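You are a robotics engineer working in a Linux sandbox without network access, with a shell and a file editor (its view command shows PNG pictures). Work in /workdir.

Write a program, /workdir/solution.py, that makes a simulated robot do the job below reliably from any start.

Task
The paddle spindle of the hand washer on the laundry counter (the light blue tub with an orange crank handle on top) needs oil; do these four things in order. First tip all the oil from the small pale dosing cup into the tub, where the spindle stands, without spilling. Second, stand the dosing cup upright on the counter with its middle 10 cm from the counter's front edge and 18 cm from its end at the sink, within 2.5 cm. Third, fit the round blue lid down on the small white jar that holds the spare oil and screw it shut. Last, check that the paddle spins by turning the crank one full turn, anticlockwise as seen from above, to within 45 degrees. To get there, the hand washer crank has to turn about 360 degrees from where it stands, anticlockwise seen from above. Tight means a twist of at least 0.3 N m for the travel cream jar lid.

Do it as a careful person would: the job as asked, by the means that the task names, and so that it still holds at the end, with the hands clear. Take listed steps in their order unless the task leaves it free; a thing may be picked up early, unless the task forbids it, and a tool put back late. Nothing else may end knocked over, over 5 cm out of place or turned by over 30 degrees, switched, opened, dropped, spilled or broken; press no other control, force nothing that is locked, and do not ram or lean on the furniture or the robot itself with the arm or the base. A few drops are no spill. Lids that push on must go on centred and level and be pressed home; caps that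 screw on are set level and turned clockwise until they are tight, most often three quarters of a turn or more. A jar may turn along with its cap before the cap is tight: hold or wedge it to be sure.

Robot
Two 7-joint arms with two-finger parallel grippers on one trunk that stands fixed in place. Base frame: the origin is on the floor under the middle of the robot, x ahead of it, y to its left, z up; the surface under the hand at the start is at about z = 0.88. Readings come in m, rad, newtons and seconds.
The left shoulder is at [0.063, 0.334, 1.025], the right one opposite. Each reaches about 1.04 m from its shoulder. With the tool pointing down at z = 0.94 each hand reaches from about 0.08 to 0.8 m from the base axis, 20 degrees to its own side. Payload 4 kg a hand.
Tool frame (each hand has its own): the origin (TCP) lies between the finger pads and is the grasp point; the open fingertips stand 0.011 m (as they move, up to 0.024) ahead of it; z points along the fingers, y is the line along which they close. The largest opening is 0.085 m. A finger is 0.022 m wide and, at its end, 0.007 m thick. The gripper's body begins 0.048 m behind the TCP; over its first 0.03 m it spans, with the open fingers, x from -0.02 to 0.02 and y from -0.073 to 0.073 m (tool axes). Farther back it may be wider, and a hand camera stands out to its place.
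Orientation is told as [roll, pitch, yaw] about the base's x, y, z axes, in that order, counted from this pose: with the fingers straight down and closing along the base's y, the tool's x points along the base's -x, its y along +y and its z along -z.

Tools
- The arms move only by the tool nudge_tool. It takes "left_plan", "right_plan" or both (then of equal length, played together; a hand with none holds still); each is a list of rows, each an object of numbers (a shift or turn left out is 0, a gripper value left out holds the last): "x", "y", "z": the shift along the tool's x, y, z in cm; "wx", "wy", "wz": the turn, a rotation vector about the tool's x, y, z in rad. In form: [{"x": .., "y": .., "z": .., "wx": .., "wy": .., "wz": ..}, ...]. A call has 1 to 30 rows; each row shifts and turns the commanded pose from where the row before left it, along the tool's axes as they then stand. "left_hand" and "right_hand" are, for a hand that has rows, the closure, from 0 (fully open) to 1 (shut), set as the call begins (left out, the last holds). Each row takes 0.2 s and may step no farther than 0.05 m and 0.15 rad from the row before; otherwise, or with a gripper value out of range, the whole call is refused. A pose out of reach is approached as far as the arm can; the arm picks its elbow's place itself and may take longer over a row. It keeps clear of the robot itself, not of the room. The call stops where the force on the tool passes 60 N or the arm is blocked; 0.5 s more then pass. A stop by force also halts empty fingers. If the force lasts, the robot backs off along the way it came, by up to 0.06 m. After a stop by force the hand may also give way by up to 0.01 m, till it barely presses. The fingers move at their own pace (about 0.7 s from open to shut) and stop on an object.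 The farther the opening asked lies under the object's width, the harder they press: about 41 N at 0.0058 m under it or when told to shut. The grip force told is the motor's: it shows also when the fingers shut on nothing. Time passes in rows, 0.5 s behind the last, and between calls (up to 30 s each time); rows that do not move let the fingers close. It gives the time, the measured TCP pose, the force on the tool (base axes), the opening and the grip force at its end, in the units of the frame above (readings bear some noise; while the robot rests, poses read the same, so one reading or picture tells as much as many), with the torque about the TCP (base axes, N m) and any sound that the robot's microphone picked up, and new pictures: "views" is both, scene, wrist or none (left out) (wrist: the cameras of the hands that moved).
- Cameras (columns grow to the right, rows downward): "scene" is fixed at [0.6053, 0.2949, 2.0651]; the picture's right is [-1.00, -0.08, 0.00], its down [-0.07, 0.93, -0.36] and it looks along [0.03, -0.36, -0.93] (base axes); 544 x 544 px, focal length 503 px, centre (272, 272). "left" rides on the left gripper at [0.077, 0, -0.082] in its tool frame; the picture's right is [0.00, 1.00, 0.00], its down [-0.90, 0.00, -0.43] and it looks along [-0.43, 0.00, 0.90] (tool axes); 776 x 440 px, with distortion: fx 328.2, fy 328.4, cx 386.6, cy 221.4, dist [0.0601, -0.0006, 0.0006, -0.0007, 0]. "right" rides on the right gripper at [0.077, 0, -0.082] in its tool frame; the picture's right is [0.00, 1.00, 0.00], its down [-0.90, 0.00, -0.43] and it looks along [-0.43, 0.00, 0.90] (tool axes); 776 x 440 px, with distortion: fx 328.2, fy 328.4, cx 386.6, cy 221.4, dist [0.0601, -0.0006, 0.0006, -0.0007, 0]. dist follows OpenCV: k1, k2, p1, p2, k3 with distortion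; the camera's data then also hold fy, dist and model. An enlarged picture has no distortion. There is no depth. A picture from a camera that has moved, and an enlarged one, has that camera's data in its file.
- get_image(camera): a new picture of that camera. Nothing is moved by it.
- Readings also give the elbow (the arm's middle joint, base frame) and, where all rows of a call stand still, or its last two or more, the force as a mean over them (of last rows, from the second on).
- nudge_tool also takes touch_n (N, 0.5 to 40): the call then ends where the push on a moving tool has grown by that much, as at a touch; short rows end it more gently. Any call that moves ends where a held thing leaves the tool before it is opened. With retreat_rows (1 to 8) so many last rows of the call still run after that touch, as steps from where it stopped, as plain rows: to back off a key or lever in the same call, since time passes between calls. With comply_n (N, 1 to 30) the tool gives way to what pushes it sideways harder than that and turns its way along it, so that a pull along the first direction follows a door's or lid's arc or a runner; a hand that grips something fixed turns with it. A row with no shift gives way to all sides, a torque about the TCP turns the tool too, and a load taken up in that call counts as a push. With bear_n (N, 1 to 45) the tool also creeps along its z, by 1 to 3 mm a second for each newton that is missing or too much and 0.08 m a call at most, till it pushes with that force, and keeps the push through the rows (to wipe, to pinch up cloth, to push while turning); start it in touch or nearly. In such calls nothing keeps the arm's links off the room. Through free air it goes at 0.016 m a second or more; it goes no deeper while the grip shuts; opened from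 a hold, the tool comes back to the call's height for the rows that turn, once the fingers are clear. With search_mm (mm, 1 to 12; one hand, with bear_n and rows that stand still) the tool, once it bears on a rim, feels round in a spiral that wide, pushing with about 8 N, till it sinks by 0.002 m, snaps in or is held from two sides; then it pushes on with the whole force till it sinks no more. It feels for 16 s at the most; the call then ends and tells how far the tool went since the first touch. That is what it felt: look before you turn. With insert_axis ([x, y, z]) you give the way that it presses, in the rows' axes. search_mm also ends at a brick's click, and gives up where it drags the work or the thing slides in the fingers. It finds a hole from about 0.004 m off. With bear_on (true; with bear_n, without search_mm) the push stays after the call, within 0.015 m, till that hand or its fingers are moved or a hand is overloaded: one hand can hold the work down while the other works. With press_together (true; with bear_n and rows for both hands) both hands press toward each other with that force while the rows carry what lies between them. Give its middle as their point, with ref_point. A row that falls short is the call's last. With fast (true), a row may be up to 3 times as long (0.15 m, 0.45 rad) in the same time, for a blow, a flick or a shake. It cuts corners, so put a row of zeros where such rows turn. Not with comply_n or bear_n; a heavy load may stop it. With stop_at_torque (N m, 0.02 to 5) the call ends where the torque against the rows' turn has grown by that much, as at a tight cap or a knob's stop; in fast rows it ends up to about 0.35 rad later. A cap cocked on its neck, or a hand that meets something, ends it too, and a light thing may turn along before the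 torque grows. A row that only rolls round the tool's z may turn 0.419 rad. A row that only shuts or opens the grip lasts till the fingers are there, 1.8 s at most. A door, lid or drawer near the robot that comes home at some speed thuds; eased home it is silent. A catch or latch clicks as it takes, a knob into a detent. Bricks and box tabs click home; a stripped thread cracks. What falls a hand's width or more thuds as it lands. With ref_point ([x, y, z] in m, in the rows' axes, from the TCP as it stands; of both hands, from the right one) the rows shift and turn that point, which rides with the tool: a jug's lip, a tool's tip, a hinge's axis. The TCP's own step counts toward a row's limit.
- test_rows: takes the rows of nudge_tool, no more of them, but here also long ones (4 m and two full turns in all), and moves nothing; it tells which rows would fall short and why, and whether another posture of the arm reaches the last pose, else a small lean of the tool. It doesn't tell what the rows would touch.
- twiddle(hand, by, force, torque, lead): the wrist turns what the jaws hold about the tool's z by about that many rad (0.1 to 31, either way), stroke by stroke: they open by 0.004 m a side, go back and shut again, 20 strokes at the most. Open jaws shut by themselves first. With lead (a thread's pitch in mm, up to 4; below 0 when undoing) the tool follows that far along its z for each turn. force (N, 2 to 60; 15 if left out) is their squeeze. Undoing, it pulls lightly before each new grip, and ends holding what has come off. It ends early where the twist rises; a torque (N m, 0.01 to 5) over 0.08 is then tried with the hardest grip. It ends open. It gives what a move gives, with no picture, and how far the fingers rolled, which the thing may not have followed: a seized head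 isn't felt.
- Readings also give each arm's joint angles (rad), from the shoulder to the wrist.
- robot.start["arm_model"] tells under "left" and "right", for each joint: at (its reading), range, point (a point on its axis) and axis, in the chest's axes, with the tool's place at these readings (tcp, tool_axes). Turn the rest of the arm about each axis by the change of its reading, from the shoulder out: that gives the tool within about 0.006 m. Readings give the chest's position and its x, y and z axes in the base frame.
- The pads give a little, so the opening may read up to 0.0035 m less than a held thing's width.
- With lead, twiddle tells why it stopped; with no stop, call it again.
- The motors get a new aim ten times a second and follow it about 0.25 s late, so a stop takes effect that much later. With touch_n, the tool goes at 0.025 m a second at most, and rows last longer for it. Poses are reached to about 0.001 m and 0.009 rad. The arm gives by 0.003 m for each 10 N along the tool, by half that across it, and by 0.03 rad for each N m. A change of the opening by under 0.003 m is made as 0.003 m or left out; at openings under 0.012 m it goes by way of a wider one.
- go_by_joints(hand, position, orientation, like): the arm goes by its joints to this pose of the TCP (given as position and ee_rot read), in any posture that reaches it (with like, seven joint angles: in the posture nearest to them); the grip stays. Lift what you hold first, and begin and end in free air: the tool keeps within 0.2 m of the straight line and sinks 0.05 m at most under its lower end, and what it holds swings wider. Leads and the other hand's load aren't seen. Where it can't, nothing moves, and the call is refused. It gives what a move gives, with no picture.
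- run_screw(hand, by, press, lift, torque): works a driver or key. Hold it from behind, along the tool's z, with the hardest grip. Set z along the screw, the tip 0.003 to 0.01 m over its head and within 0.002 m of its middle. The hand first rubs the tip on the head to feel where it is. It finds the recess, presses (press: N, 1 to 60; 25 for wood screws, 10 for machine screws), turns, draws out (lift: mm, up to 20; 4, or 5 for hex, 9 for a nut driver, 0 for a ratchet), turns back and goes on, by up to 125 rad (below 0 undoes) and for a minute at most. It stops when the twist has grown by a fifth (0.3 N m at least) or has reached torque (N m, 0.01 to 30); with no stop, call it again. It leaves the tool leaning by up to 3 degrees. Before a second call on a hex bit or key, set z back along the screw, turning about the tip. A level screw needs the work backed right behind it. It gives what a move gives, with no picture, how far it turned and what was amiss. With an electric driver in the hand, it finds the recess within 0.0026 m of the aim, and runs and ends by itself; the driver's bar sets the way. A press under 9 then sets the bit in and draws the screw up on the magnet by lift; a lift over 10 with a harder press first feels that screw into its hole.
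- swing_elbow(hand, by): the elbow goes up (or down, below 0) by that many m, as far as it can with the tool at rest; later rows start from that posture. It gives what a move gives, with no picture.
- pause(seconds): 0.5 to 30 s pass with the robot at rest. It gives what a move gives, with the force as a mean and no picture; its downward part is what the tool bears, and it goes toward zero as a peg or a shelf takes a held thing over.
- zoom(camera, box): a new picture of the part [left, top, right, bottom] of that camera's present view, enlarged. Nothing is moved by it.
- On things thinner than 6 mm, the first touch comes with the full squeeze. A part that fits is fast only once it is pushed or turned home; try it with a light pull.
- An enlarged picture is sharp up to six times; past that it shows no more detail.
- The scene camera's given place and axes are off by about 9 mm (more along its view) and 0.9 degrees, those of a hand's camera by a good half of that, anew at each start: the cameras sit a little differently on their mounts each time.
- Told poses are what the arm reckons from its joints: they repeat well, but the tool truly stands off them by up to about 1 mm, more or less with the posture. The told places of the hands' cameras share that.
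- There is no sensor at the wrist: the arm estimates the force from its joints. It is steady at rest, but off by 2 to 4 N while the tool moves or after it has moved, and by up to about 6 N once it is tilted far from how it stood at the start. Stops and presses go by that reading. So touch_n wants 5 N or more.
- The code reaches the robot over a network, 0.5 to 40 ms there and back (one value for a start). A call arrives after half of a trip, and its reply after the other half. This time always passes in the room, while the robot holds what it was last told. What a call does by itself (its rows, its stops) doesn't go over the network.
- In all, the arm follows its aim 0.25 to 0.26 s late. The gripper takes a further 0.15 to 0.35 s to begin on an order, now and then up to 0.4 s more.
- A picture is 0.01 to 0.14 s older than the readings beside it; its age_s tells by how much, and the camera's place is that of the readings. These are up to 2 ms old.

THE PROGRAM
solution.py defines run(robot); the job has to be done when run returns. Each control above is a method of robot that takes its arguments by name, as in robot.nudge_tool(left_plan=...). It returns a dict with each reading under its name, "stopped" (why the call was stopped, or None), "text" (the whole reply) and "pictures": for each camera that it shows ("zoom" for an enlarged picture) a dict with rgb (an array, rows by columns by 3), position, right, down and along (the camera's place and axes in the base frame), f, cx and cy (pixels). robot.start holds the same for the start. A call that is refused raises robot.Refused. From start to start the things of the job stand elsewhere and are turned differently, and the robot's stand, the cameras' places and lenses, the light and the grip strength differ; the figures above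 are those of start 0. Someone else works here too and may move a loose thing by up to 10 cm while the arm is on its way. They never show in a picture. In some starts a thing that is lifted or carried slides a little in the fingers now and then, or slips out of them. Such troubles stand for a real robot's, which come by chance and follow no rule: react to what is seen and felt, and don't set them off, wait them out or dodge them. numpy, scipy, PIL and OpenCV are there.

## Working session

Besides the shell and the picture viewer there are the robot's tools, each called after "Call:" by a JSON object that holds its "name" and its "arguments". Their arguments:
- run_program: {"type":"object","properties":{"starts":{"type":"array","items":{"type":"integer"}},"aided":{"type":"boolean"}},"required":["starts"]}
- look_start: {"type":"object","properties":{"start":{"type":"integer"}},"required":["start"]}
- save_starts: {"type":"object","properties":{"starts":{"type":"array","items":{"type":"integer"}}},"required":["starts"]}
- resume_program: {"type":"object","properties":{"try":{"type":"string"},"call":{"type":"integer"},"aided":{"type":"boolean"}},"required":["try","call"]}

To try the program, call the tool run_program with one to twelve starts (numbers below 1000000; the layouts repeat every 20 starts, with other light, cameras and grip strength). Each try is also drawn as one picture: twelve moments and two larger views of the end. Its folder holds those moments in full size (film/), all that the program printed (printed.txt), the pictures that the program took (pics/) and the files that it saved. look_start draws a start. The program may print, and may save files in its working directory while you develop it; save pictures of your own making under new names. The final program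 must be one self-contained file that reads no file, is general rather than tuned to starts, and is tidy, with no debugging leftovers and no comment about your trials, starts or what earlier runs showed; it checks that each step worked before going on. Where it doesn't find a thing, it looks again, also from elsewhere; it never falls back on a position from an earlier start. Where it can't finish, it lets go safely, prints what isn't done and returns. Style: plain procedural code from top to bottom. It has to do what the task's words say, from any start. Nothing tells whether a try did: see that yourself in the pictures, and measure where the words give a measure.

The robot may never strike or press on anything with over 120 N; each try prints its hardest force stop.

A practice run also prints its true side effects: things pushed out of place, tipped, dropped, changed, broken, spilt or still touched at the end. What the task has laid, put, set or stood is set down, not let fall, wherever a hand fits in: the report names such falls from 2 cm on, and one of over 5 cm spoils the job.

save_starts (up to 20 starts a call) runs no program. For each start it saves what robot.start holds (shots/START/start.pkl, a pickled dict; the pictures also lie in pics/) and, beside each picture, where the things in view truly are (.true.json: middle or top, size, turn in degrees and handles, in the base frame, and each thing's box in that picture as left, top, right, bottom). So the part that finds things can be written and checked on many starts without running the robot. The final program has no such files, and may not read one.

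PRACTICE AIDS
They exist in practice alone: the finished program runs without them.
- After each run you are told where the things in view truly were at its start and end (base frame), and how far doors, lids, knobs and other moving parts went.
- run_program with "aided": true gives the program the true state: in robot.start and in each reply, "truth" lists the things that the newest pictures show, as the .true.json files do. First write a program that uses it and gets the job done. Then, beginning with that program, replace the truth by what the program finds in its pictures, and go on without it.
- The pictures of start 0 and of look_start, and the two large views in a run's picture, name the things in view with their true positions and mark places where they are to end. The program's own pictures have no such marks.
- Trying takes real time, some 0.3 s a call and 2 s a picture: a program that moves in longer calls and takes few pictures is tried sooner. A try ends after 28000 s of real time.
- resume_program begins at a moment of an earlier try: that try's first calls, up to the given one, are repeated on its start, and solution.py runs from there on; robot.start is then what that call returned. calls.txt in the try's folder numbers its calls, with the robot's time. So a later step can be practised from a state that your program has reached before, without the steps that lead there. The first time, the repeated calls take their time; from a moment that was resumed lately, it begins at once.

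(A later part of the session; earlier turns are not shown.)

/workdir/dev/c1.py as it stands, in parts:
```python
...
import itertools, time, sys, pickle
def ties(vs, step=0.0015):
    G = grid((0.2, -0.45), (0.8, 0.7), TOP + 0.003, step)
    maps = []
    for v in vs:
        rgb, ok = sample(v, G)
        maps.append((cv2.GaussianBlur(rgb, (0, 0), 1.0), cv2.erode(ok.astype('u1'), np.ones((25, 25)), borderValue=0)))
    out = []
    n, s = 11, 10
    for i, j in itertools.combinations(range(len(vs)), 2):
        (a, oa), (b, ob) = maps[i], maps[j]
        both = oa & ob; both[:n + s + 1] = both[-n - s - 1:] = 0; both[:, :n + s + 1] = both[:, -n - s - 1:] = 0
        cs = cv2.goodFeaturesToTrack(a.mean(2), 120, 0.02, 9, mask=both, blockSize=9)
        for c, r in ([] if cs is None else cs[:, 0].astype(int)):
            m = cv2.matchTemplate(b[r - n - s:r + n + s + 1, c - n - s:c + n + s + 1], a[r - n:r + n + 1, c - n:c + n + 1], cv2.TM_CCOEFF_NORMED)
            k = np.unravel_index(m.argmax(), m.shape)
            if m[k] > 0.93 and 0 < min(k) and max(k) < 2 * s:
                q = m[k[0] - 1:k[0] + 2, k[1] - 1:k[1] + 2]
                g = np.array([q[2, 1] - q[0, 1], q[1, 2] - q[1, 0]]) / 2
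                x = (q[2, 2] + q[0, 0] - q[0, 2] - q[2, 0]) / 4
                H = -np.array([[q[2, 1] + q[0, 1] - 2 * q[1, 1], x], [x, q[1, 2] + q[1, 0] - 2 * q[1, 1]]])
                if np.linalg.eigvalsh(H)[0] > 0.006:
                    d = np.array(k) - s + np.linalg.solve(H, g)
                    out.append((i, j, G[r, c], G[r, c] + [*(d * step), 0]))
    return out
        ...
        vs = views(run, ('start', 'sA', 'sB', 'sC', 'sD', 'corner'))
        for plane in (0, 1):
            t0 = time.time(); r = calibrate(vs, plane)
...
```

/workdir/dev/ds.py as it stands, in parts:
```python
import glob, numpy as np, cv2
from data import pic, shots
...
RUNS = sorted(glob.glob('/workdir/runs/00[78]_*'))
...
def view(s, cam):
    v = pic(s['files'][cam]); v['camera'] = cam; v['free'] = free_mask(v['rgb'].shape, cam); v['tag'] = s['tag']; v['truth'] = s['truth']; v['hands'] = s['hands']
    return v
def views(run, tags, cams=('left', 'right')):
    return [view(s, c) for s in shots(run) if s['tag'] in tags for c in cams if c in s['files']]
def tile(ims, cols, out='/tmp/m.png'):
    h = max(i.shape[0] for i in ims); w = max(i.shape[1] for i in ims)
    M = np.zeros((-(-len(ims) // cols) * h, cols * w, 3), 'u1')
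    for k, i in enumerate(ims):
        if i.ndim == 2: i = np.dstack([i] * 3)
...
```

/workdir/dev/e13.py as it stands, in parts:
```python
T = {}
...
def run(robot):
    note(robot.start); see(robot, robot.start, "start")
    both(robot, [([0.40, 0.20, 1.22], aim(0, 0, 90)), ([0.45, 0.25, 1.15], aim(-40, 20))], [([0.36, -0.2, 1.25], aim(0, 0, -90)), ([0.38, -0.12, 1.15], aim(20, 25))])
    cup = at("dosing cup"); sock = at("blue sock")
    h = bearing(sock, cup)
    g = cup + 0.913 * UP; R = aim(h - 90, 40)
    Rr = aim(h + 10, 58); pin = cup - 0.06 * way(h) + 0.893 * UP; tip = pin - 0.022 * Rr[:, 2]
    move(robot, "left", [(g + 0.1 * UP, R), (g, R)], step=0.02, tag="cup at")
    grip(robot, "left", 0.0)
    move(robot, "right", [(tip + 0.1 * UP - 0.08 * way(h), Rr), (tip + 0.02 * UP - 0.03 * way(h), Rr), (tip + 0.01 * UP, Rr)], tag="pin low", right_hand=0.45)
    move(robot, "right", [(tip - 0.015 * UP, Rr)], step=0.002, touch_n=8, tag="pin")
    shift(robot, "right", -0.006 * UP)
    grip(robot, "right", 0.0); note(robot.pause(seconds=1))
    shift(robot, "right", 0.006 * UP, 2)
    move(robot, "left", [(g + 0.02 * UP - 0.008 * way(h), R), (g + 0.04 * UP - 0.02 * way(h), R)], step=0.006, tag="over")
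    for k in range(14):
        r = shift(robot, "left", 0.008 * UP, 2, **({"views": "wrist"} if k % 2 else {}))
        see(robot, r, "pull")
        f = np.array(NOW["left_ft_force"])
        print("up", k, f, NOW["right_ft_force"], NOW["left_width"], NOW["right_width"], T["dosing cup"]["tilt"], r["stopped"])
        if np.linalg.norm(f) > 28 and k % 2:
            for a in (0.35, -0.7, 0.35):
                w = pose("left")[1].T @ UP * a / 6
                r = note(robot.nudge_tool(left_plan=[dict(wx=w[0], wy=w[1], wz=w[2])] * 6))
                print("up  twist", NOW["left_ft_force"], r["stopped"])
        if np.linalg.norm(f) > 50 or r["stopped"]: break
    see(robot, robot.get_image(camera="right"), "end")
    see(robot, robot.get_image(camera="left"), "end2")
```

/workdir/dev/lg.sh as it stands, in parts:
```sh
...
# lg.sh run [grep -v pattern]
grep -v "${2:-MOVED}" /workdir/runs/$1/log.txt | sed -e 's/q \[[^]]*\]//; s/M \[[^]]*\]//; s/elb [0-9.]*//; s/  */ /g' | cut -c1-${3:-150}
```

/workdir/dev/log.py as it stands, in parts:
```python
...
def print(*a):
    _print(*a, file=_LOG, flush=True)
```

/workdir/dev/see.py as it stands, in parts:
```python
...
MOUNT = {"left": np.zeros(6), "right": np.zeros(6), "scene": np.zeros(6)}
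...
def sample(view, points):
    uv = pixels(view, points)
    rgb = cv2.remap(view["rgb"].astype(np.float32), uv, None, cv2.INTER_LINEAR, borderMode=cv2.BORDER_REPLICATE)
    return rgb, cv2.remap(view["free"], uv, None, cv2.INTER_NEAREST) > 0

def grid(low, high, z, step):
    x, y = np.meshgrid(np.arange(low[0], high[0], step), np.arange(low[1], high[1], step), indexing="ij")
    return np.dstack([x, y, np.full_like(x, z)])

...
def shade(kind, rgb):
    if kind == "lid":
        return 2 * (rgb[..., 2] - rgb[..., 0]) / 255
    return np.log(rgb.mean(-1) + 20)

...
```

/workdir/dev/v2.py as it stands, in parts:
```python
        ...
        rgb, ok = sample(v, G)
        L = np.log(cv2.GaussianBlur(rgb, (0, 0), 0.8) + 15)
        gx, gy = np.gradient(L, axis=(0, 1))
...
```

```bash
cd /workdir/dev; python - <<'EOF'
import re
s = open('ds.py').read()
s = s.replace("v['hands'] = s['hands']\n", """v['hands'] = s['hands']
    if cam != 'scene':
        p, e, w = s['hands'][cam]; R = Rot.from_euler('xyz', e).as_matrix() @ np.diag([-1, 1, -1.])
        A = np.column_stack([v['right'], v['down'], v['along']]); N = Rot.from_euler('xyz', [-25.5, 0, 90], degrees=True).as_matrix()
        if os.environ.get('ROT') == 'tcp':
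            A = R @ N; v['right'], v['down'], v['along'] = A.T
        v['position'] = p + A @ N.T @ [0.077, 0, -0.0815]
""").replace('import glob,', 'import os, glob,')
open('ds.py', 'w').write(s)
s = open('c1.py').read()
s = s.replace("step=0.0015", "step=0.002").replace("n, s = 11, 10", "n, s = 8, 9").replace("np.ones((25, 25))", "np.ones((19, 19))").replace("(0, 0), 1.0", "(0, 0), 0.8").replace("120, 0.02, 9, mask=both, blockSize=9", "80, 0.02, 7, mask=both, blockSize=7").replace("> 0.006", "> 0.01").replace("for plane in (0, 1)", "for plane in (1,)")
open('c1.py', 'w').write(s)
EOF
ROT=tcp python c1.py | cut -c1-50;  ROT=tcp python v3.py | tail -12 | sed 's/T\[/ T[/g' | cut -c1-200; python c1.py; python v3.py
```

```text
_start17 1 641 2.38 0.44 [-1.9 -0.6  0.5  2.4 13.4
7_start2 1 462 3.51 0.53 [-2.3 -0.6  0.5  1.9 14.5
7_start8 1 559 2.90 0.46 [-2.8 -0.6  0.5  1.6 10.1
8_start1 1 689 4.15 0.54 [-3.  -1.3  0.2  2.  13.3
_start10 1 654 2.90 0.35 [-1.5 -0.3  0.3  1.1  2.7
_start15 1 571 2.84 0.62 [-2.7 -1.   0.2  1.5  7.5
8_start3 1 685 5.43 0.43 [-1.8 -0.4  0.7  1.6  5.4
8_start4 1 591 4.57 0.44 [-2.2 -0.5  0.3  1.2  3.4
8_start5 1 670 1.96 0.44 [-2.  -0.6  0.4  1.4  9.9
8_start6 1 586 3.44 0.38 [-1.6 -0.3  0.9  2.1  4.9
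8_start7 1 759 3.44 0.43 [-2.4 -0.9  0.   1.1 12.8
8_start9 1 577 3.49 0.54 [-2.4 -0.4  0.7  2.4  6.9
17  | [ 1.3 -0.9 10.5] [ 0.4 -0.9 11.6] q0.54  T[-0.   0.6 10.6] | [ 1.2 -0.6 10.5] [ 0.3 -0.6 11.6] q0.71  T[-1.5 -0.2 10.3] | [ 1.2 -0.7 10.5] [ 0.3 -0.6 11.6] q0.70  T[-0.9 -0.7 10.2]
t2  | [ 1.2 -0.8 10.5] [-0.  -0.7 12. ] q0.49  T[ 0.1  0.2 10.5] | [ 1.  -0.5 10.5] [-0.1 -0.5 11.8] q0.69  T[ 0.1  0.4 11.2] | [ 1.  -0.5 10.5] [-0.1 -0.5 11.8] q0.71  T[ 0.4  0.  10.4]
t8  | [ 1.9 -0.7 10.5] [ 1.6 -0.6 10.8] q0.67  T[ 1.4 -0.5 10.1] | [ 2.3  0.1 10.5] [ 5.1 -0.   7.2] q0.05  T[-135.5  -63.   113.2] | [-0.9  1.8 10.5] [0.4 1.7 9.1] q0.08  T[-181.3  -63.    64.7]
t1  | [ 0.8 -0.2 10.5] [-0.  -0.2 11.4] q0.54  T[-0.  -0.3 10.3] | [-0.3  0.1 10.5] [-0.3  0.1 10.5] q0.75  T[0.3 0.  9.7] | [-0.3  0.1 10.5] [-0.3  0.1 10.5] q0.76  T[ 0.6 -0.5  9.6]
10  | [ 1.8 -0.9 10.5] [ 1.4 -0.9 11. ] q0.53  T[-0.  -0.2 10.2] | [ 1.5 -0.6 10.5] [ 1.1 -0.6 11. ] q0.68  T[ 0.2  0.3 10.1] | [ 1.5 -0.5 10.5] [ 0.9 -0.5 11.2] q0.74  T[ 0.3 -0.1  9.6]
15  | [ 1.6 -0.4 10.5] [ 0.2 -0.4 12.1] q0.61  T[ 0.6 -1.1 11.3] | [ 2.7 -0.5 10.5] [ 0.3 -0.4 13.4] q0.76  T[ 0.7 -0.1 12.7] | [ 2.7 -0.6 10.5] [ 0.3 -0.5 13.4] q0.75  T[ 0.6 -0.1 12.9]
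t3  | [ 0.2 -0.5 10.5] [ 0.6 -0.6 10. ] q0.61  T[ 0.5  0.3 10.2] | [ 0.2 -0.3 10.5] [ 0.8 -0.3  9.7] q0.54  T[ 0.2 -0.7  9.6] | [ 0.1 -0.3 10.5] [ 0.4 -0.3 10.1] q0.68  T[ 0.3 -0.8  9.5]
t4  | [-0.2 -0.6 10.5] [-0.5 -0.6 10.9] q0.64  T[ 0.1 -0.2 10.4] | [-0.5 -0.7 10.5] [-0.1 -0.7 10.1] q0.58  T[ 0.1  0.3 10.5] | [ 1.4 -1.2 10.5] [ 5.2 -0.9  5.8] q0.30  T[0.3 0.2 9.4]
t5  | [ 1.6 -0.4 10.5] [ 1.3 -0.4 10.9] q0.69  T[ 0.3  0.  10.2] | [ 1.4  0.  10.5] [ 0.7  0.  11.4] q0.64  T[-0.4 -0.1  9.8] | [ 1.4 -0.1 10.5] [ 0.8 -0.1 11.3] q0.66  T[ 0.4  0.6 10.4]
t6  | [ 2.  -0.5 10.5] [ 1.8 -0.5 10.7] q0.58  T[ 0.1 -0.3 10.3] | [ 1.9 -0.4 10.5] [ 1.7 -0.4 10.8] q0.61  T[ 1.3 -0.4 10.3] | [ 1.9 -0.3 10.5] [ 1.9 -0.3 10.5] q0.58  T[0.6 0.1 9.9]
t7  | [ 1.6 -0.6 10.5] [ 0.4 -0.6 12.1] q0.66  T[ 0.2  0.1 10.6] | [ 1.1 -0.1 10.5] [-0.  -0.1 12. ] q0.75  T[-0.3  0.1 11.6] | [ 1.1 -0.4 10.5] [-0.4 -0.4 12.5] q0.75  T[-0.6 -0.2 10.8]
t9  | [ 0.5 -1.4 10.5] [ 0.8 -1.4 10.1] q0.66  T[-1.1  0.5 10.4] | [ 0.5 -1.2 10.5] [ 0.7 -1.2 10.3] q0.67  T[ 0.3 -0.7 10.7] | [ 0.5 -1.2 10.5] [ 0.6 -1.2 10.3] q0.67  T[ 0.5 -1.  10.1]
_start17 1 649 2.40 0.40 [-2.  -0.6  0.5  2.1 14.2] [-1.5  2.6 -0.5  1.4  4.7  2.7] [-4.7 -2.9 -6.9  3.8  0.1 -6.1] 8.4s
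7_start2 1 456 3.73 0.36 [-2.4 -0.4  0.6  2.  13.5] [-2.6  0.3  3.4  3.7  8.7 17.5] [ -4.   -0.4   8.2  10.9 -10.9  -2.9] 8.6s
7_start8 1 558 2.72 0.44 [-3.4 -0.6  0.5  1.9 12.9] [-2.3 -1.8  6.1 -6.5  1.8 -0.7] [ 2.   1.9  7.1  0.8  1.5 -3.9] 8.5s
8_start1 1 682 4.08 0.44 [-2.7 -0.6  0.3  1.8 13.4] [-2.2 -1.6  7.3 -3.2 -1.5 12.2] [  0.6   1.6  -2.6 -10.8  -7.1  -2.4] 9.8s
_start10 1 650 2.93 0.29 [-1.3 -0.5  0.3  1.2  3. ] [-0.7 -1.4  8.9  3.6 -4.5  4.4] [ -1.2   0.6   2.4  10.9 -15.2  -2.6] 9.2s
_start15 1 583 2.60 0.44 [-2.5 -0.8  0.3  1.3  8.3] [-1.9 -0.1  6.  -6.3  2.1  2.1] [ 2.4  3.   3.9  2.   2.1 -1.2] 8.8s
8_start3 1 682 5.47 0.45 [-2.  -0.7  0.5  1.4  4.7] [-2.6  4.8 -4.8  2.  -4.5  5.1] [ 3.4  2.9  1.2 -2.9  5.  -1.5] 10.1s
8_start4 1 578 4.47 0.40 [-1.9 -0.3  0.6  1.4  3.6] [ 3.1  1.8  7.  -4.8 -2.5 -4.4] [-4.9 -3.7  9.1  0.3  0.6  2.1] 10.7s
8_start5 1 725 2.32 0.31 [-1.6 -0.4  0.3  1.1  5.4] [-0.5  1.7 -1.1  2.8 -1.1  2.4] [-4.8  5.7 -1.1 -2.8  0.9  0.7] 10.1s
8_start6 1 586 3.72 0.41 [-1.6 -0.2  0.9  1.9  5.5] [ -1.1  -2.5 -10.9  -1.3  -4.    9.3] [ 6.7  0.6  1.6 -7.9  8.3  7.2] 9.7s
8_start7 1 778 3.90 0.40 [-2.1 -0.8  0.1  1.1 10. ] [  1.6   1.8 -11.8   2.    5.9  -4.1] [  0.5   0.8 -11.4   0.3  -5.   -8.1] 9.5s
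8_start9 1 573 3.57 0.41 [-1.7 -0.1  0.9  2.1 11. ] [-0.   1.9 -2.7 -2.2 -3.3  1.8] [ 3.2  1.1  9.9 -2.4  6.8  5.1] 11.0s
cup
17  |   1.7   1.0 r 28.0 q0.91 |   1.5   0.5 r 27.8 q0.82 |   1.8   0.5 r 27.8 q0.52 |   2.2   0.1 r 27.9 q0.93
t2  |  -0.3   0.3 r 28.2 q0.92 |   0.1   0.7 r 28.1 q0.86 |   0.1   0.8 r 28.1 q0.30 |   1.2  -0.0 r 28.0 q0.92
t8  |   3.6   0.5 r 28.1 q0.78 |   3.4   0.8 r 28.2 q0.78 |   2.5   0.6 r 29.0 q0.31 |   0.2  -0.6 r 25.1 q0.18
t1  |  -0.1   0.0 r 28.0 q0.70 |  -0.3  -0.9 r 28.0 q0.61 |  -0.1  -0.3 r 27.8 q0.32 |   0.0  -0.2 r 27.9 q0.69 |  -0.4  -0.6 r 28.2 q0.74
10  |  -0.0  -0.2 r 27.9 q0.72 |   0.3  -0.3 r 27.7 q0.61 |   0.3  -0.1 r 27.7 q0.30 |   1.1  -0.5 r 27.9 q0.68 |   0.6  -0.8 r 28.0 q0.72
15  |  -0.4   0.1 r 28.2 q0.91 |  -0.3   0.2 r 28.0 q0.83 |  -0.8   0.2 r 27.9 q0.31 |   1.0  -4.0 r 30.0 q0.64 |   0.5  -4.6 r 29.5 q0.66
t3  |   0.7  -0.4 r 28.0 q0.83 |  -0.3   0.2 r 27.9 q0.87 |   0.6   0.1 r 27.7 q0.47 |   1.1  -0.1 r 27.9 q0.93 |   1.1  -0.8 r 28.1 q0.84
t4  |   0.9  -0.6 r 28.0 q0.78 |   0.4  -0.4 r 27.9 q0.74 |   0.9  -0.2 r 27.7 q0.41 |   0.4  -0.1 r 27.9 q0.82 |   0.4  -0.1 r 28.0 q0.89
t5  |   0.3   0.5 r 27.8 q0.89 |   0.6   0.3 r 27.7 q0.73 |   0.5   0.1 r 27.7 q0.52 |   0.5   0.1 r 27.8 q0.92 |   0.3   0.2 r 28.0 q0.87
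t6  |   0.5  -0.3 r 28.2 q0.92 |   0.6  -0.6 r 28.2 q0.92 |   0.5  -0.4 r 28.2 q0.73 |   0.4  -0.7 r 28.3 q0.92 |   0.7   0.0 r 28.3 q0.87
t7  |   0.6   0.3 r 28.0 q0.90 |   0.6   0.1 r 27.9 q0.90 |   0.5   0.6 r 27.6 q0.75 |   0.1  -0.1 r 27.8 q0.91 |   0.0  -1.0 r 28.0 q0.86
t9  |   5.2   0.2 r 28.2 q0.72 |   0.3  -0.8 r 26.7 q0.12 |   4.8  -0.8 r 28.2 q0.35 |  -0.3  -1.2 r 26.5 q0.21 |   0.3  -1.7 r 27.1 q0.14
jar
17  |  -1.9   2.4 r 26.3 q0.85
t2  |  -1.9   0.7 r 26.4 q0.84
t8  |  -2.0   0.8 r 26.3 q0.76
t1  |  -1.2   1.1 r 25.9 q0.87
10  |  -1.0   0.3 r 25.8 q0.84
15  |  -1.8   0.3 r 25.3 q0.66
t3  |  -0.9   0.8 r 26.0 q0.89
t4  |  -1.2   0.7 r 25.9 q0.89
t5  |  -1.3   1.1 r 25.9 q0.89
t6  |  -0.2   1.6 r 26.5 q0.80
t7  |  -1.5   1.2 r 26.0 q0.76
t9  |  -0.3   1.4 r 26.2 q0.89
lid
17  |   1.4   1.2 r 28.3 q0.92 |   1.9   1.1 r 28.0 q0.88
t2  |   1.0   0.1 r 28.4 q0.91 |   1.3   0.4 r 28.1 q0.87
t8  |   0.3   0.2 r 28.3 q0.92 |   0.3   0.5 r 28.6 q0.86
t1  |  -0.3   0.3 r 28.3 q0.91 |   1.3   0.1 r 28.3 q0.86 |   1.2   0.0 r 28.0 q0.85
10  |   0.5  -0.1 r 28.3 q0.92 |   0.8  -0.3 r 28.0 q0.89 |   0.9   0.0 r 28.0 q0.84
15  |  -0.4  -0.8 r 28.2 q0.91 |   0.1  -1.1 r 28.1 q0.89 |   0.6  -1.0 r 27.7 q0.88
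t3  |   0.3   0.6 r 28.3 q0.91 |   0.6   0.5 r 28.3 q0.85 |   0.8   0.3 r 28.0 q0.89
t4  |   0.5   0.3 r 28.2 q0.92 |   1.2   0.2 r 27.9 q0.89 |   1.3  -0.0 r 27.9 q0.78
t5  |   0.5   0.6 r 28.3 q0.90 |   0.8   0.5 r 28.1 q0.89 |   0.9   0.6 r 28.1 q0.85
t6  |   1.0   0.8 r 28.3 q0.91 |   0.9   0.6 r 28.3 q0.86 |   0.7   0.4 r 28.4 q0.83
t7  |   0.4   0.3 r 28.3 q0.90 |   0.9   0.3 r 28.1 q0.84 |   1.0   0.2 r 28.1 q0.83
t9  |   1.9   0.5 r 28.4 q0.90 |   1.8   0.6 r 28.3 q0.86 |   1.9   0.6 r 28.3 q0.86
held lid: tool xyz of the top centre, measured vs truth
17  | [ 1.3 -0.6 10.5] [ 0.2 -0.6 11.9] q0.54 T[-0.   0.6 10.6] | [ 1.3 -0.4 10.5] [ 0.1 -0.3 11.9] q0.72 T[-1.5 -0.2 10.3] | [ 1.2 -0.4 10.5] [ 0.1 -0.4 11.9] q0.71 T[-0.9 -0.7 10.2]
t2  | [ 1.6 -0.8 10.5] [ 0.8 -0.8 11.5] q0.50 T[ 0.1  0.2 10.5] | [ 1.3 -0.5 10.5] [ 0.7 -0.5 11.2] q0.67 T[ 0.1  0.4 11.2] | [ 1.3 -0.4 10.5] [ 0.7 -0.4 11.2] q0.69 T[ 0.4  0.  10.4]
t8  | [ 1.6 -0.6 10.5] [ 1.8 -0.6 10.2] q0.69 T[ 1.4 -0.5 10.1] | [ 1.7 -0.4 10.5] [ 4.4 -0.4  7.3] q0.05 T[-135.5  -63.   113.2] | [ 0.2  2.9 10.5] [ 0.3  2.9 10.4] q0.11 T[-181.3  -63.    64.7]
t1  | [ 1.2 -0.7 10.5] [ 0.6 -0.7 11.2] q0.56 T[-0.  -0.3 10.3] | [ 0.1 -0.4 10.5] [ 0.3 -0.4 10.3] q0.74 T[0.3 0.  9.7] | [ 0.1 -0.4 10.5] [ 0.3 -0.4 10.4] q0.75 T[ 0.6 -0.5  9.6]
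10  | [ 0.5 -0.4 10.5] [ 0.3 -0.4 10.7] q0.56 T[-0.  -0.2 10.2] | [ 0.2 -0.2 10.5] [-0.  -0.2 10.7] q0.68 T[ 0.2  0.3 10.1] | [ 0.2 -0.  10.5] [-0.2  0.  10.9] q0.73 T[ 0.3 -0.1  9.6]
15  | [ 1.7 -0.  10.5] [ 0.3  0.  12.2] q0.61 T[ 0.6 -1.1 11.3] | [ 2.9 -0.1 10.5] [ 0.4  0.  13.6] q0.76 T[ 0.7 -0.1 12.7] | [ 2.9 -0.2 10.5] [ 0.3 -0.1 13.7] q0.74 T[ 0.6 -0.1 12.9]
t3  | [ 0.2 -0.5 10.5] [ 0.2 -0.5 10.5] q0.62 T[ 0.5  0.3 10.2] | [ 0.1 -0.3 10.5] [ 0.4 -0.3 10.2] q0.55 T[ 0.2 -0.7  9.6] | [ 0.1 -0.3 10.5] [ 0.  -0.3 10.6] q0.70 T[ 0.3 -0.8  9.5]
t4  | [ 1.  -0.8 10.5] [ 0.3 -0.8 11.4] q0.64 T[ 0.1 -0.2 10.4] | [ 0.6 -0.7 10.5] [ 0.4 -0.7 10.7] q0.66 T[ 0.1  0.3 10.5] | [ 0.7 -0.9 10.5] [ 0.5 -0.9 10.7] q0.62 T[0.3 0.2 9.4]
t5  | [ 1.2 -0.9 10.5] [ 1.1 -0.9 10.7] q0.69 T[ 0.3  0.  10.2] | [ 1.  -0.5 10.5] [ 0.3 -0.5 11.4] q0.66 T[-0.4 -0.1  9.8] | [ 1.  -0.6 10.5] [ 0.5 -0.6 11.1] q0.67 T[ 0.4  0.6 10.4]
t6  | [ 1.  -0.6 10.5] [ 1.4 -0.6 10.1] q0.59 T[ 0.1 -0.3 10.3] | [ 1.  -0.4 10.5] [ 1.2 -0.4 10.3] q0.62 T[ 1.3 -0.4 10.3] | [ 1.  -0.4 10.5] [ 1.4 -0.4 10. ] q0.58 T[0.6 0.1 9.9]
t7  | [ 1.6 -0.5 10.5] [ 0.4 -0.6 12. ] q0.66 T[ 0.2  0.1 10.6] | [ 1.2 -0.  10.5] [-0. -0. 12.] q0.76 T[-0.3  0.1 11.6] | [ 1.2 -0.3 10.5] [-0.3 -0.3 12.5] q0.77 T[-0.6 -0.2 10.8]
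t9  | [ 0.7 -1.  10.5] [ 0.9 -1.  10.1] q0.67 T[-1.1  0.5 10.4] | [ 0.6 -0.7 10.5] [ 0.6 -0.7 10.6] q0.67 T[ 0.3 -0.7 10.7] | [ 0.6 -0.7 10.5] [ 0.6 -0.7 10.5] q0.66 T[ 0.5 -1.  10.1]
```

```bash
cd /workdir/dev; A=008_start3; B=008_start10; python data.py /tmp/m.png 4 480 "$A:cup lift" "$A:near tub" "$A:over tub" "$A:back" "$B:cup lift" "$B:near tub" "$B:over tub" "$B:back" "$A:over goal" "$A:cup set" "$A:lid seen" "$A:jar done:right" "$B:tub look:right" "$B:handle look:right" "$B:crank:right" "$B:end:right"
```

```text
(no output)
```

View /tmp/m.png

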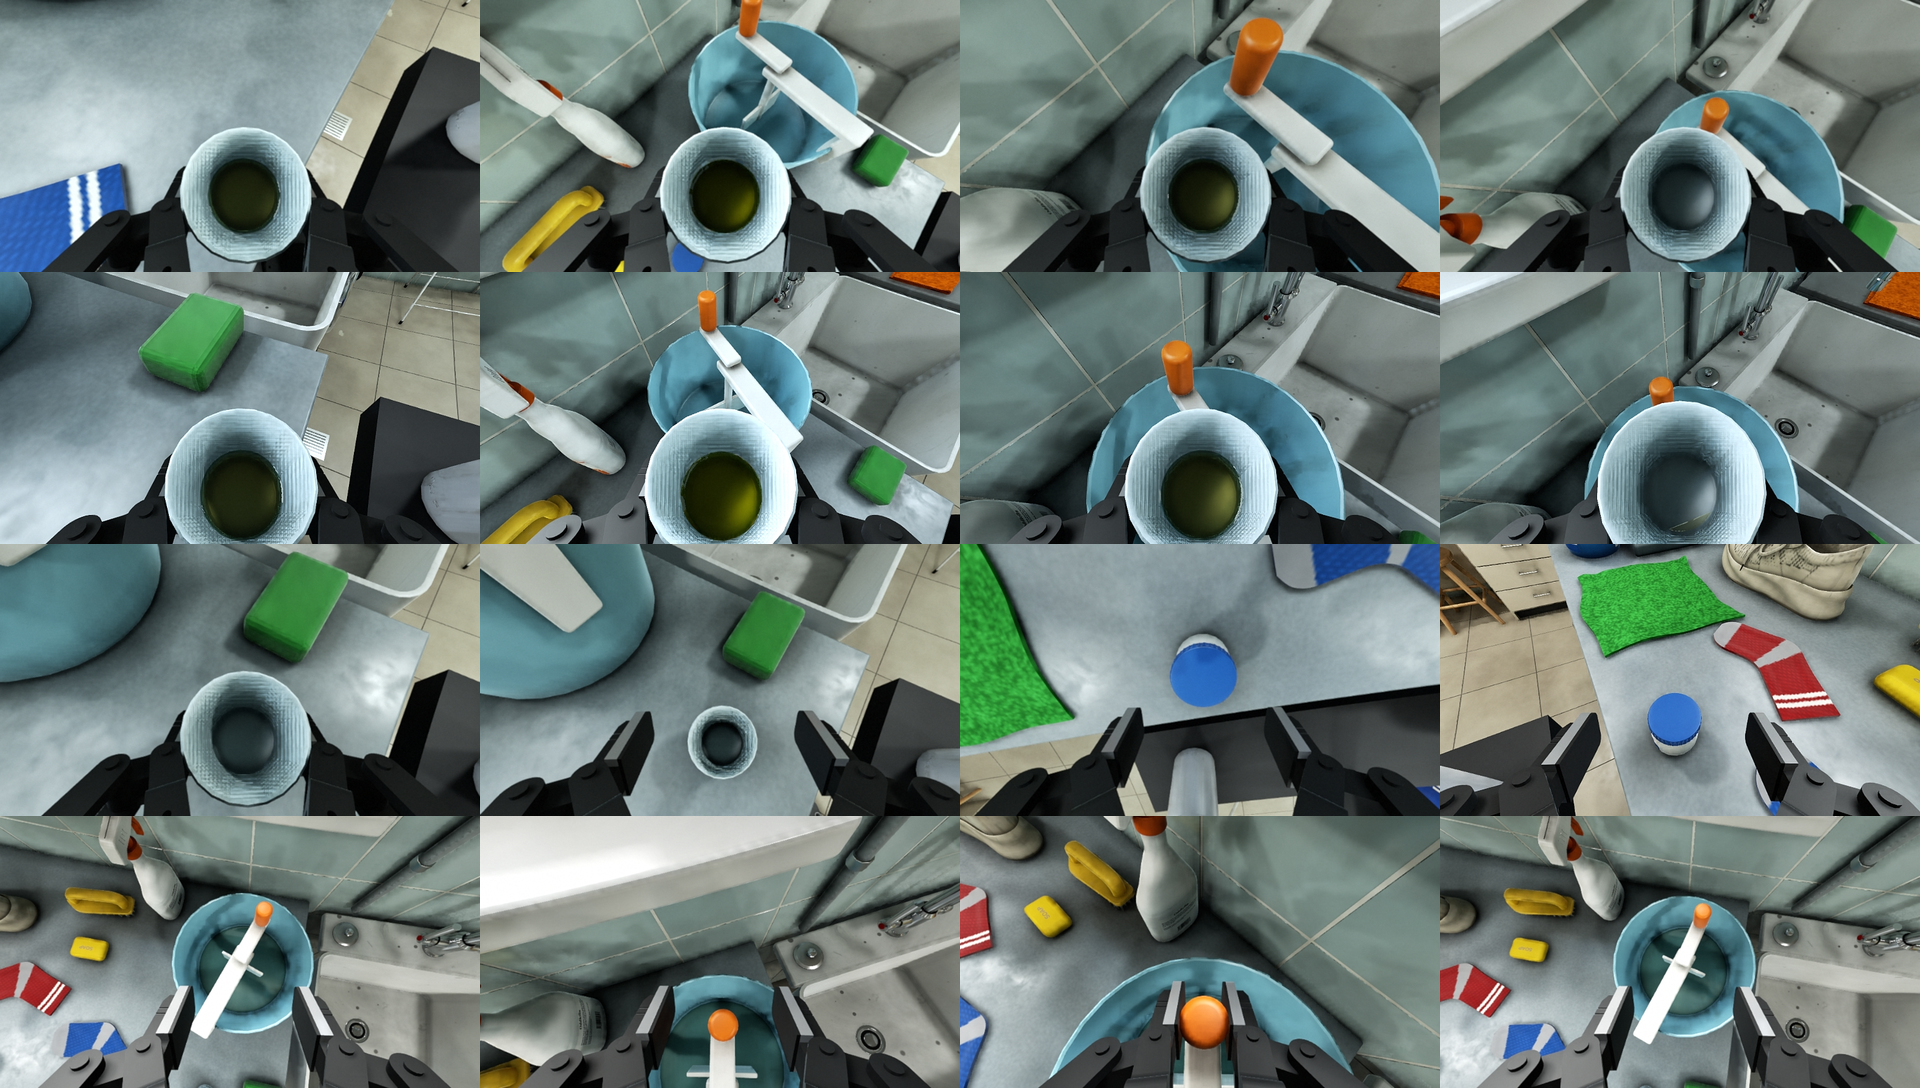

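```bash
cd /workdir/dev; cat >> see.py <<'EOF'

from scipy.signal import fftconvolve
from scipy import ndimage
SHAPE = {"cup": (0.935, 0.028, 0.0252), "jar": (0.927, 0.026, 0.0218), "lid": (0.892, 0.0283, None), "tub": (1.045, 0.128, 0.122)}

def slopes(image, floor):
    gx, gy = np.gradient(cv2.GaussianBlur(image, (0, 0), 0.7))
    return (gx + 1j * gy) / np.sqrt(gx ** 2 + gy ** 2 + floor ** 2)

def ring_map(views, kind, low, high, step, z=None):
    top, outer, inner = SHAPE[kind]
    G = grid(low, high, z or top, step)
    n = int(outer / step) + 3
    k = (np.arange(-n, n + 1)[:, None] + 1j * np.arange(-n, n + 1)) * step + 1e-9
    band = lambda r: np.exp(-((abs(k) - r) / step) ** 2)
    out = k / abs(k)
    signed = band(outer + 0.3 * step) - (band(inner - 0.3 * step) if inner else 0)
    weight = abs(signed) / abs(signed).sum()
    total, count = 0, 0.5
    for view in views:
        rgb, seen = sample(view, G)
        s = slopes(shade(kind, rgb), 0.03) * seen
        total = total + fftconvolve(s, np.conj(out) * weight * np.sign(signed), "same").real + fftconvolve(s * s, np.conj(out) ** 2 * weight, "same").real
        count = count + fftconvolve(seen, weight, "same")
    return G, total / 2 / count

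def peaks(G, score, n, apart):
    score, found = score.copy(), []
    for _ in range(n):
        at = np.unravel_index(score.argmax(), score.shape)
        found.append((G[at], score[at]))
        score[np.linalg.norm(G - G[at], axis=2) < apart] = -1
    return found
EOF
cat > v5.py <<'EOF'
from ds import *
import pickle, sys, time
np.set_printoptions(precision=1, suppress=True, linewidth=200)
M = pickle.load(open('mounts.pkl', 'rb'))
NAME = {'cup': 'dosing cup', 'jar': 'travel cream jar', 'lid': 'travel cream jar lid', 'tub': 'hand washer crank'}
for run in RUNS:
    MOUNT.update(M[run, 1]); s = ''; t0 = time.time()
    vs = views(run, ('start', 'sA', 'sB', 'sC', 'sD', 'corner')); T = vs[-1]['truth']
    for kind in SHAPE:
        G, sc = ring_map(vs, kind, (0.15, -0.5), (0.9, 0.6), 0.004 if kind == 'tub' else 0.002)
        s += f' | {kind}'
        for p, q in peaks(G, sc, 3 if kind in ('cup', 'jar') else 2, 0.04):
            d = {k: np.linalg.norm(p[:2] - T[n].get('pivot', T[n]['centre'])[:2]) for k, n in NAME.items() if n in T}
            k = min(d, key=d.get)
            s += f' {q:.2f}' + (f'({k} {d[k] * 1000:.0f})' if d[k] < 0.03 else '(-)')
    print(run[-2:], s, f'{time.time() - t0:.0f}s')
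EOF
python v5.py
```

```text
17  | cup 0.59(cup 1) 0.30(jar 5) 0.21(-) | jar 0.72(jar 1) 0.50(cup 2) 0.19(-) | lid 0.90(lid 2) 0.39(-) | tub 0.43(tub 4) 0.15(-) 4s
t2  | cup 0.66(cup 2) 0.33(jar 6) 0.24(-) | jar 0.71(jar 2) 0.51(cup 3) 0.21(-) | lid 0.89(lid 0) 0.40(-) | tub 0.42(tub 4) 0.14(-) 3s
t8  | cup 0.65(cup 4) 0.38(jar 7) 0.23(-) | jar 0.66(jar 1) 0.48(cup 6) 0.24(-) | lid 0.89(lid 0) 0.44(-) | tub 0.43(tub 6) 0.13(-) 3s
t1  | cup 0.66(cup 1) 0.30(jar 8) 0.22(-) | jar 0.63(jar 1) 0.55(cup 1) 0.20(-) | lid 0.88(lid 0) 0.39(-) | tub 0.45(tub 7) 0.16(-) 3s
10  | cup 0.69(cup 1) 0.29(jar 11) 0.22(-) | jar 0.64(jar 4) 0.51(cup 3) 0.23(-) | lid 0.89(lid 0) 0.40(-) | tub 0.41(tub 8) 0.15(-) 3s
15  | cup 0.68(cup 1) 0.27(jar 9) 0.23(-) | jar 0.67(jar 2) 0.50(cup 2) 0.22(-) | lid 0.90(lid 2) 0.42(-) | tub 0.37(tub 5) 0.14(-) 3s
t3  | cup 0.59(cup 1) 0.31(jar 6) 0.20(-) | jar 0.70(jar 2) 0.49(cup 3) 0.26(-) | lid 0.90(lid 0) 0.40(-) | tub 0.39(tub 7) 0.14(-) 3s
t4  | cup 0.62(cup 0) 0.31(jar 8) 0.20(-) | jar 0.67(jar 0) 0.53(cup 2) 0.21(-) | lid 0.87(lid 0) 0.41(-) | tub 0.42(tub 6) 0.14(-) 3s
t5  | cup 0.70(cup 2) 0.32(jar 6) 0.21(-) | jar 0.72(jar 1) 0.56(cup 3) 0.26(-) | lid 0.86(lid 2) 0.40(-) | tub 0.49(tub 6) 0.16(-) 4s
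t6  | cup 0.70(cup 1) 0.31(jar 2) 0.19(-) | jar 0.75(jar 1) 0.56(cup 2) 0.21(-) | lid 0.88(lid 0) 0.43(-) | tub 0.43(tub 9) 0.16(-) 3s
t7  | cup 0.62(cup 1) 0.31(jar 8) 0.20(-) | jar 0.64(jar 0) 0.51(cup 1) 0.26(-) | lid 0.90(lid 0) 0.42(-) | tub 0.41(tub 6) 0.14(-) 3s
t9  | cup 0.61(cup 4) 0.29(jar 5) 0.19(-) | jar 0.72(jar 2) 0.45(cup 8) 0.23(-) | lid 0.88(lid 2) 0.45(-) | tub 0.44(tub 4) 0.15(-) 3s
```

```bash
cd /workdir/dev; cat > v6.py <<'EOF'
from ds import *
import pickle, sys, time
np.set_printoptions(precision=1, suppress=True, linewidth=200)
M = pickle.load(open('mounts.pkl', 'rb'))
D = [(run, views(run, ('start', 'sA', 'sB', 'sC', 'sD', 'corner'))) for run in RUNS[:8]]
for z in (1.036, 1.04, 1.044, 1.048):
    for r in (0.124, 0.126, 0.128, 0.130):
        SHAPE['tub'] = (z, r, r - 0.003); out = []
        for run, vs in D:
            MOUNT.update(M[run, 1]); c = np.array(vs[-1]['truth']['hand washer crank']['pivot'])
            G, sc = ring_map(vs, 'tub', c - .15, c + .15, 0.002)
            p, q = peaks(G, sc, 1, 0.04)[0]; out.append([*(p - c)[:2] * 1000, q * 100])
        print(z, r, np.mean(out, 0), np.std(out, 0))
EOF
python v6.py
```

```text
1.036 0.124 [-4.   1.  34.8] [1.4 3.2 4. ]
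1.036 0.126 [-2.5  0.  39.2] [0.9 1.4 4.3]
1.036 0.128 [ 0.   0.  48.7] [0.  1.  3.2]
1.036 0.13 [ 1.5 -0.5 52.8] [0.9 1.3 2.9]
1.04 0.124 [-5.7  2.5 38.7] [0.7 1.3 3.9]
1.04 0.126 [-3.7  1.3 46.8] [0.7 1.  3.6]
1.04 0.128 [-1.7  0.5 57.1] [0.7 0.9 2.4]
1.04 0.13 [ 0.3  0.5 51.3] [0.7 0.9 5.3]
1.044 0.124 [-7.2  2.5 38.9] [1.4 0.9 3.4]
1.044 0.126 [-4.7  2.3 45.7] [1.  1.6 2.6]
1.044 0.128 [-3.2  2.3 46.3] [1.  1.2 3. ]
1.044 0.13 [-1.2  2.8 37.8] [1.  1.  3.8]
1.048 0.124 [-8.   3.8 34.4] [1.  2.3 3.3]
1.048 0.126 [-6.2  4.3 35.4] [1.2 2.1 2.5]
1.048 0.128 [-4.7  5.  32.5] [1.4 2.2 3. ]
1.048 0.13 [-2.5  6.  29. ] [1.3 1.7 3.5]
```

```bash
cd /workdir; ls runs/007_start8; grep -h -i "left the tool" runs/*/log.txt | cut -c1-600 | head -3; for r in runs/00[78]_*; do echo $r; grep -A0 "^lid on\|^tighten\|^screw" $r/log.txt | sed -e 's/q \[[^]]*\]//; s/elb [0-9.]*//; s/  */ /g; s/err [^t]*t //' | tail -3 | cut -c1-260; done
```

```text
calls.txt
film
film.png
log.txt
pics
printed.txt
solution.py
truth.jsonl
to jar err 138.6mm 13.3deg left t 73.6 p [0.4932, 0.2562, 1.007] q [ 0.19  0.34  0.04  1.57 -0.01  1.23 -0.03] elb 1.42 F [-0.1, 0.0, 0.9] M [0.02, -0.01, 0.08] w 0.0019 1.8 stopped in row 7 (left hand): the held thing left the tool; the commanded pose is now the measured one
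up 9 [ 0.1 -1.   2.3] [-0.2, 0.1, 3.4] 0.0 0.0043 9 stopped in row 2 (left hand): the held thing left the tool; the commanded pose is now the measured one
runs/007_start17
screw left t 95.1 p [0.2957, 0.2717, 0.9406] F [-2.0, -0.7, 20.1] M [-0.26, -0.25, 0.09] w 0.0577 37.0 
--
tighten t 124.1 p [0.2994, 0.2791, 0.9411] F [1.1, -1.4, -0.3] M [0.17, -0.08, -0.04] w 0.0585 37.8 stopped in row 16 (left hand): the torque grew by the amount asked; the commanded pose is now the measured one
runs/007_start2
screw left t 100.0 p [0.29, 0.2599, 0.9414] F [0.4, 1.7, 19.7] M [-0.14, 0.01, 0.24] w 0.058 33.9 
--
tighten t 128.3 p [0.294, 0.2687, 0.9417] F [3.2, 0.3, 0.4] M [0.05, 0.26, -0.03] w 0.0576 32.8 stopped in row 15 (left hand): the torque grew by the amount asked; the commanded pose is now the measured one
runs/007_start8
tighten t 244.8 p [0.4364, 0.3756, 0.94] F [12.1, 9.4, 15.4] M [-0.16, -0.07, 0.29] w 0.0 15.0 
--
tighten t 261.8 p [0.4353, 0.3762, 0.94] F [10.3, 8.5, 11.2] M [-0.11, -0.2, 0.33] w 0.0 15.4 
runs/008_start1
screw left t 95.8 p [0.2707, 0.354, 0.9404] F [-0.6, -0.5, 17.8] M [0.12, 0.0, 0.09] w 0.0575 30.2 
--
tighten t 125.0 p [0.2764, 0.3611, 0.9411] F [0.4, -2.5, -0.9] M [0.17, 0.12, 0.08] w 0.0573 31.5 stopped in row 28 (left hand): the torque grew by the amount asked; the commanded pose is now the measured one
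runs/008_start10
screw left t 97.1 p [0.3461, 0.3395, 0.9407] F [-4.4, 4.5, 20.1] M [-0.42, -0.14, -0.07] w 0.0583 42.5 
--
tighten t 129.0 p [0.3529, 0.3455, 0.9407] F [0.4, 1.0, -1.7] M [-0.24, -0.02, 0.16] w 0.0576 42.0 stopped in row 27 (left hand): the torque grew by the amount asked; the commanded pose is now the measured one
runs/008_start15
screw left t 95.8 p [0.3069, 0.3478, 0.9439] F [-0.9, 1.3, 19.4] M [-0.2, 0.36, 0.18] w 0.0567 26.9 
--
tighten t 125.5 p [0.3136, 0.3545, 0.9405] F [-0.7, -1.3, 0.8] M [0.22, 0.18, 0.07] w 0.0577 29.6 stopped in row 28 (left hand): the torque grew by the amount asked; the commanded pose is now the measured one
runs/008_start3
screw left t 95.1 p [0.3544, 0.2618, 0.9408] F [1.2, -3.0, 20.1] M [0.39, 0.68, 0.03] w 0.0583 42.6 
--
tighten t 126.0 p [0.362, 0.2668, 0.9415] F [-0.3, -2.8, 1.1] M [0.16, -0.1, -0.08] w 0.0577 42.1 stopped in row 29 (left hand): the torque grew by the amount asked; the commanded pose is now the measured one
runs/008_start4
tighten t 129.7 p [0.3996, 0.3508, 0.9409] F [-0.5, 3.2, 2.1] M [0.05, -0.31, 0.72] w 0.058 26.6 
--
tighten t 137.0 p [0.3926, 0.3536, 0.9408] F [0.7, 0.4, 0.3] M [0.13, -0.1, 0.05] w 0.0569 26.7 stopped in row 4 (left hand): the torque grew by the amount asked; the commanded pose is now the measured one
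runs/008_start5
screw left t 91.3 p [0.3318, 0.2483, 0.9413] F [-0.3, -0.3, 16.9] M [-0.03, 0.21, 0.11] w 0.0584 42.5 
--
tighten t 123.2 p [0.3375, 0.2555, 0.9411] F [-2.4, 3.4, -0.6] M [-0.37, -0.24, 0.27] w 0.0584 42.5 stopped in row 20 (left hand): the torque grew by the amount asked; the commanded pose is now the measured one
runs/008_start6
tighten t 129.1 p [0.3611, 0.1034, 0.9407] F [-3.0, 1.9, -1.6] M [0.06, 0.12, 0.38] w 0.058 22.7 
--
tighten t 136.9 p [0.3531, 0.106, 0.9406] F [-2.2, 0.9, -0.7] M [0.14, 0.04, -0.08] w 0.0583 23.0 stopped in row 3 (left hand): the torque grew by the amount asked; the commanded pose is now the measured one
runs/008_start7
screw left t 92.0 p [0.3797, 0.3528, 0.9417] F [-1.9, 0.9, 18.7] M [-0.03, -0.02, 0.07] w 0.0584 27.0 
--
tighten t 121.2 p [0.3857, 0.3611, 0.9418] F [0.6, -0.9, 1.3] M [-0.11, 0.18, -0.24] w 0.058 27.6 stopped in row 19 (left hand): the torque grew by the amount asked; the commanded pose is now the measured one
runs/008_start9
screw left t 94.5 p [0.3938, 0.2322, 0.9412] F [-1.0, 0.4, 18.3] M [0.36, 0.25, 0.07] w 0.0583 34.9 
--
tighten t 125.5 p [0.3998, 0.2388, 0.9414] F [1.7, -0.7, 2.0] M [0.22, 0.02, -0.06] w 0.0583 34.8 stopped in row 24 (left hand): the torque grew by the amount asked; the commanded pose is now the measured one
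```

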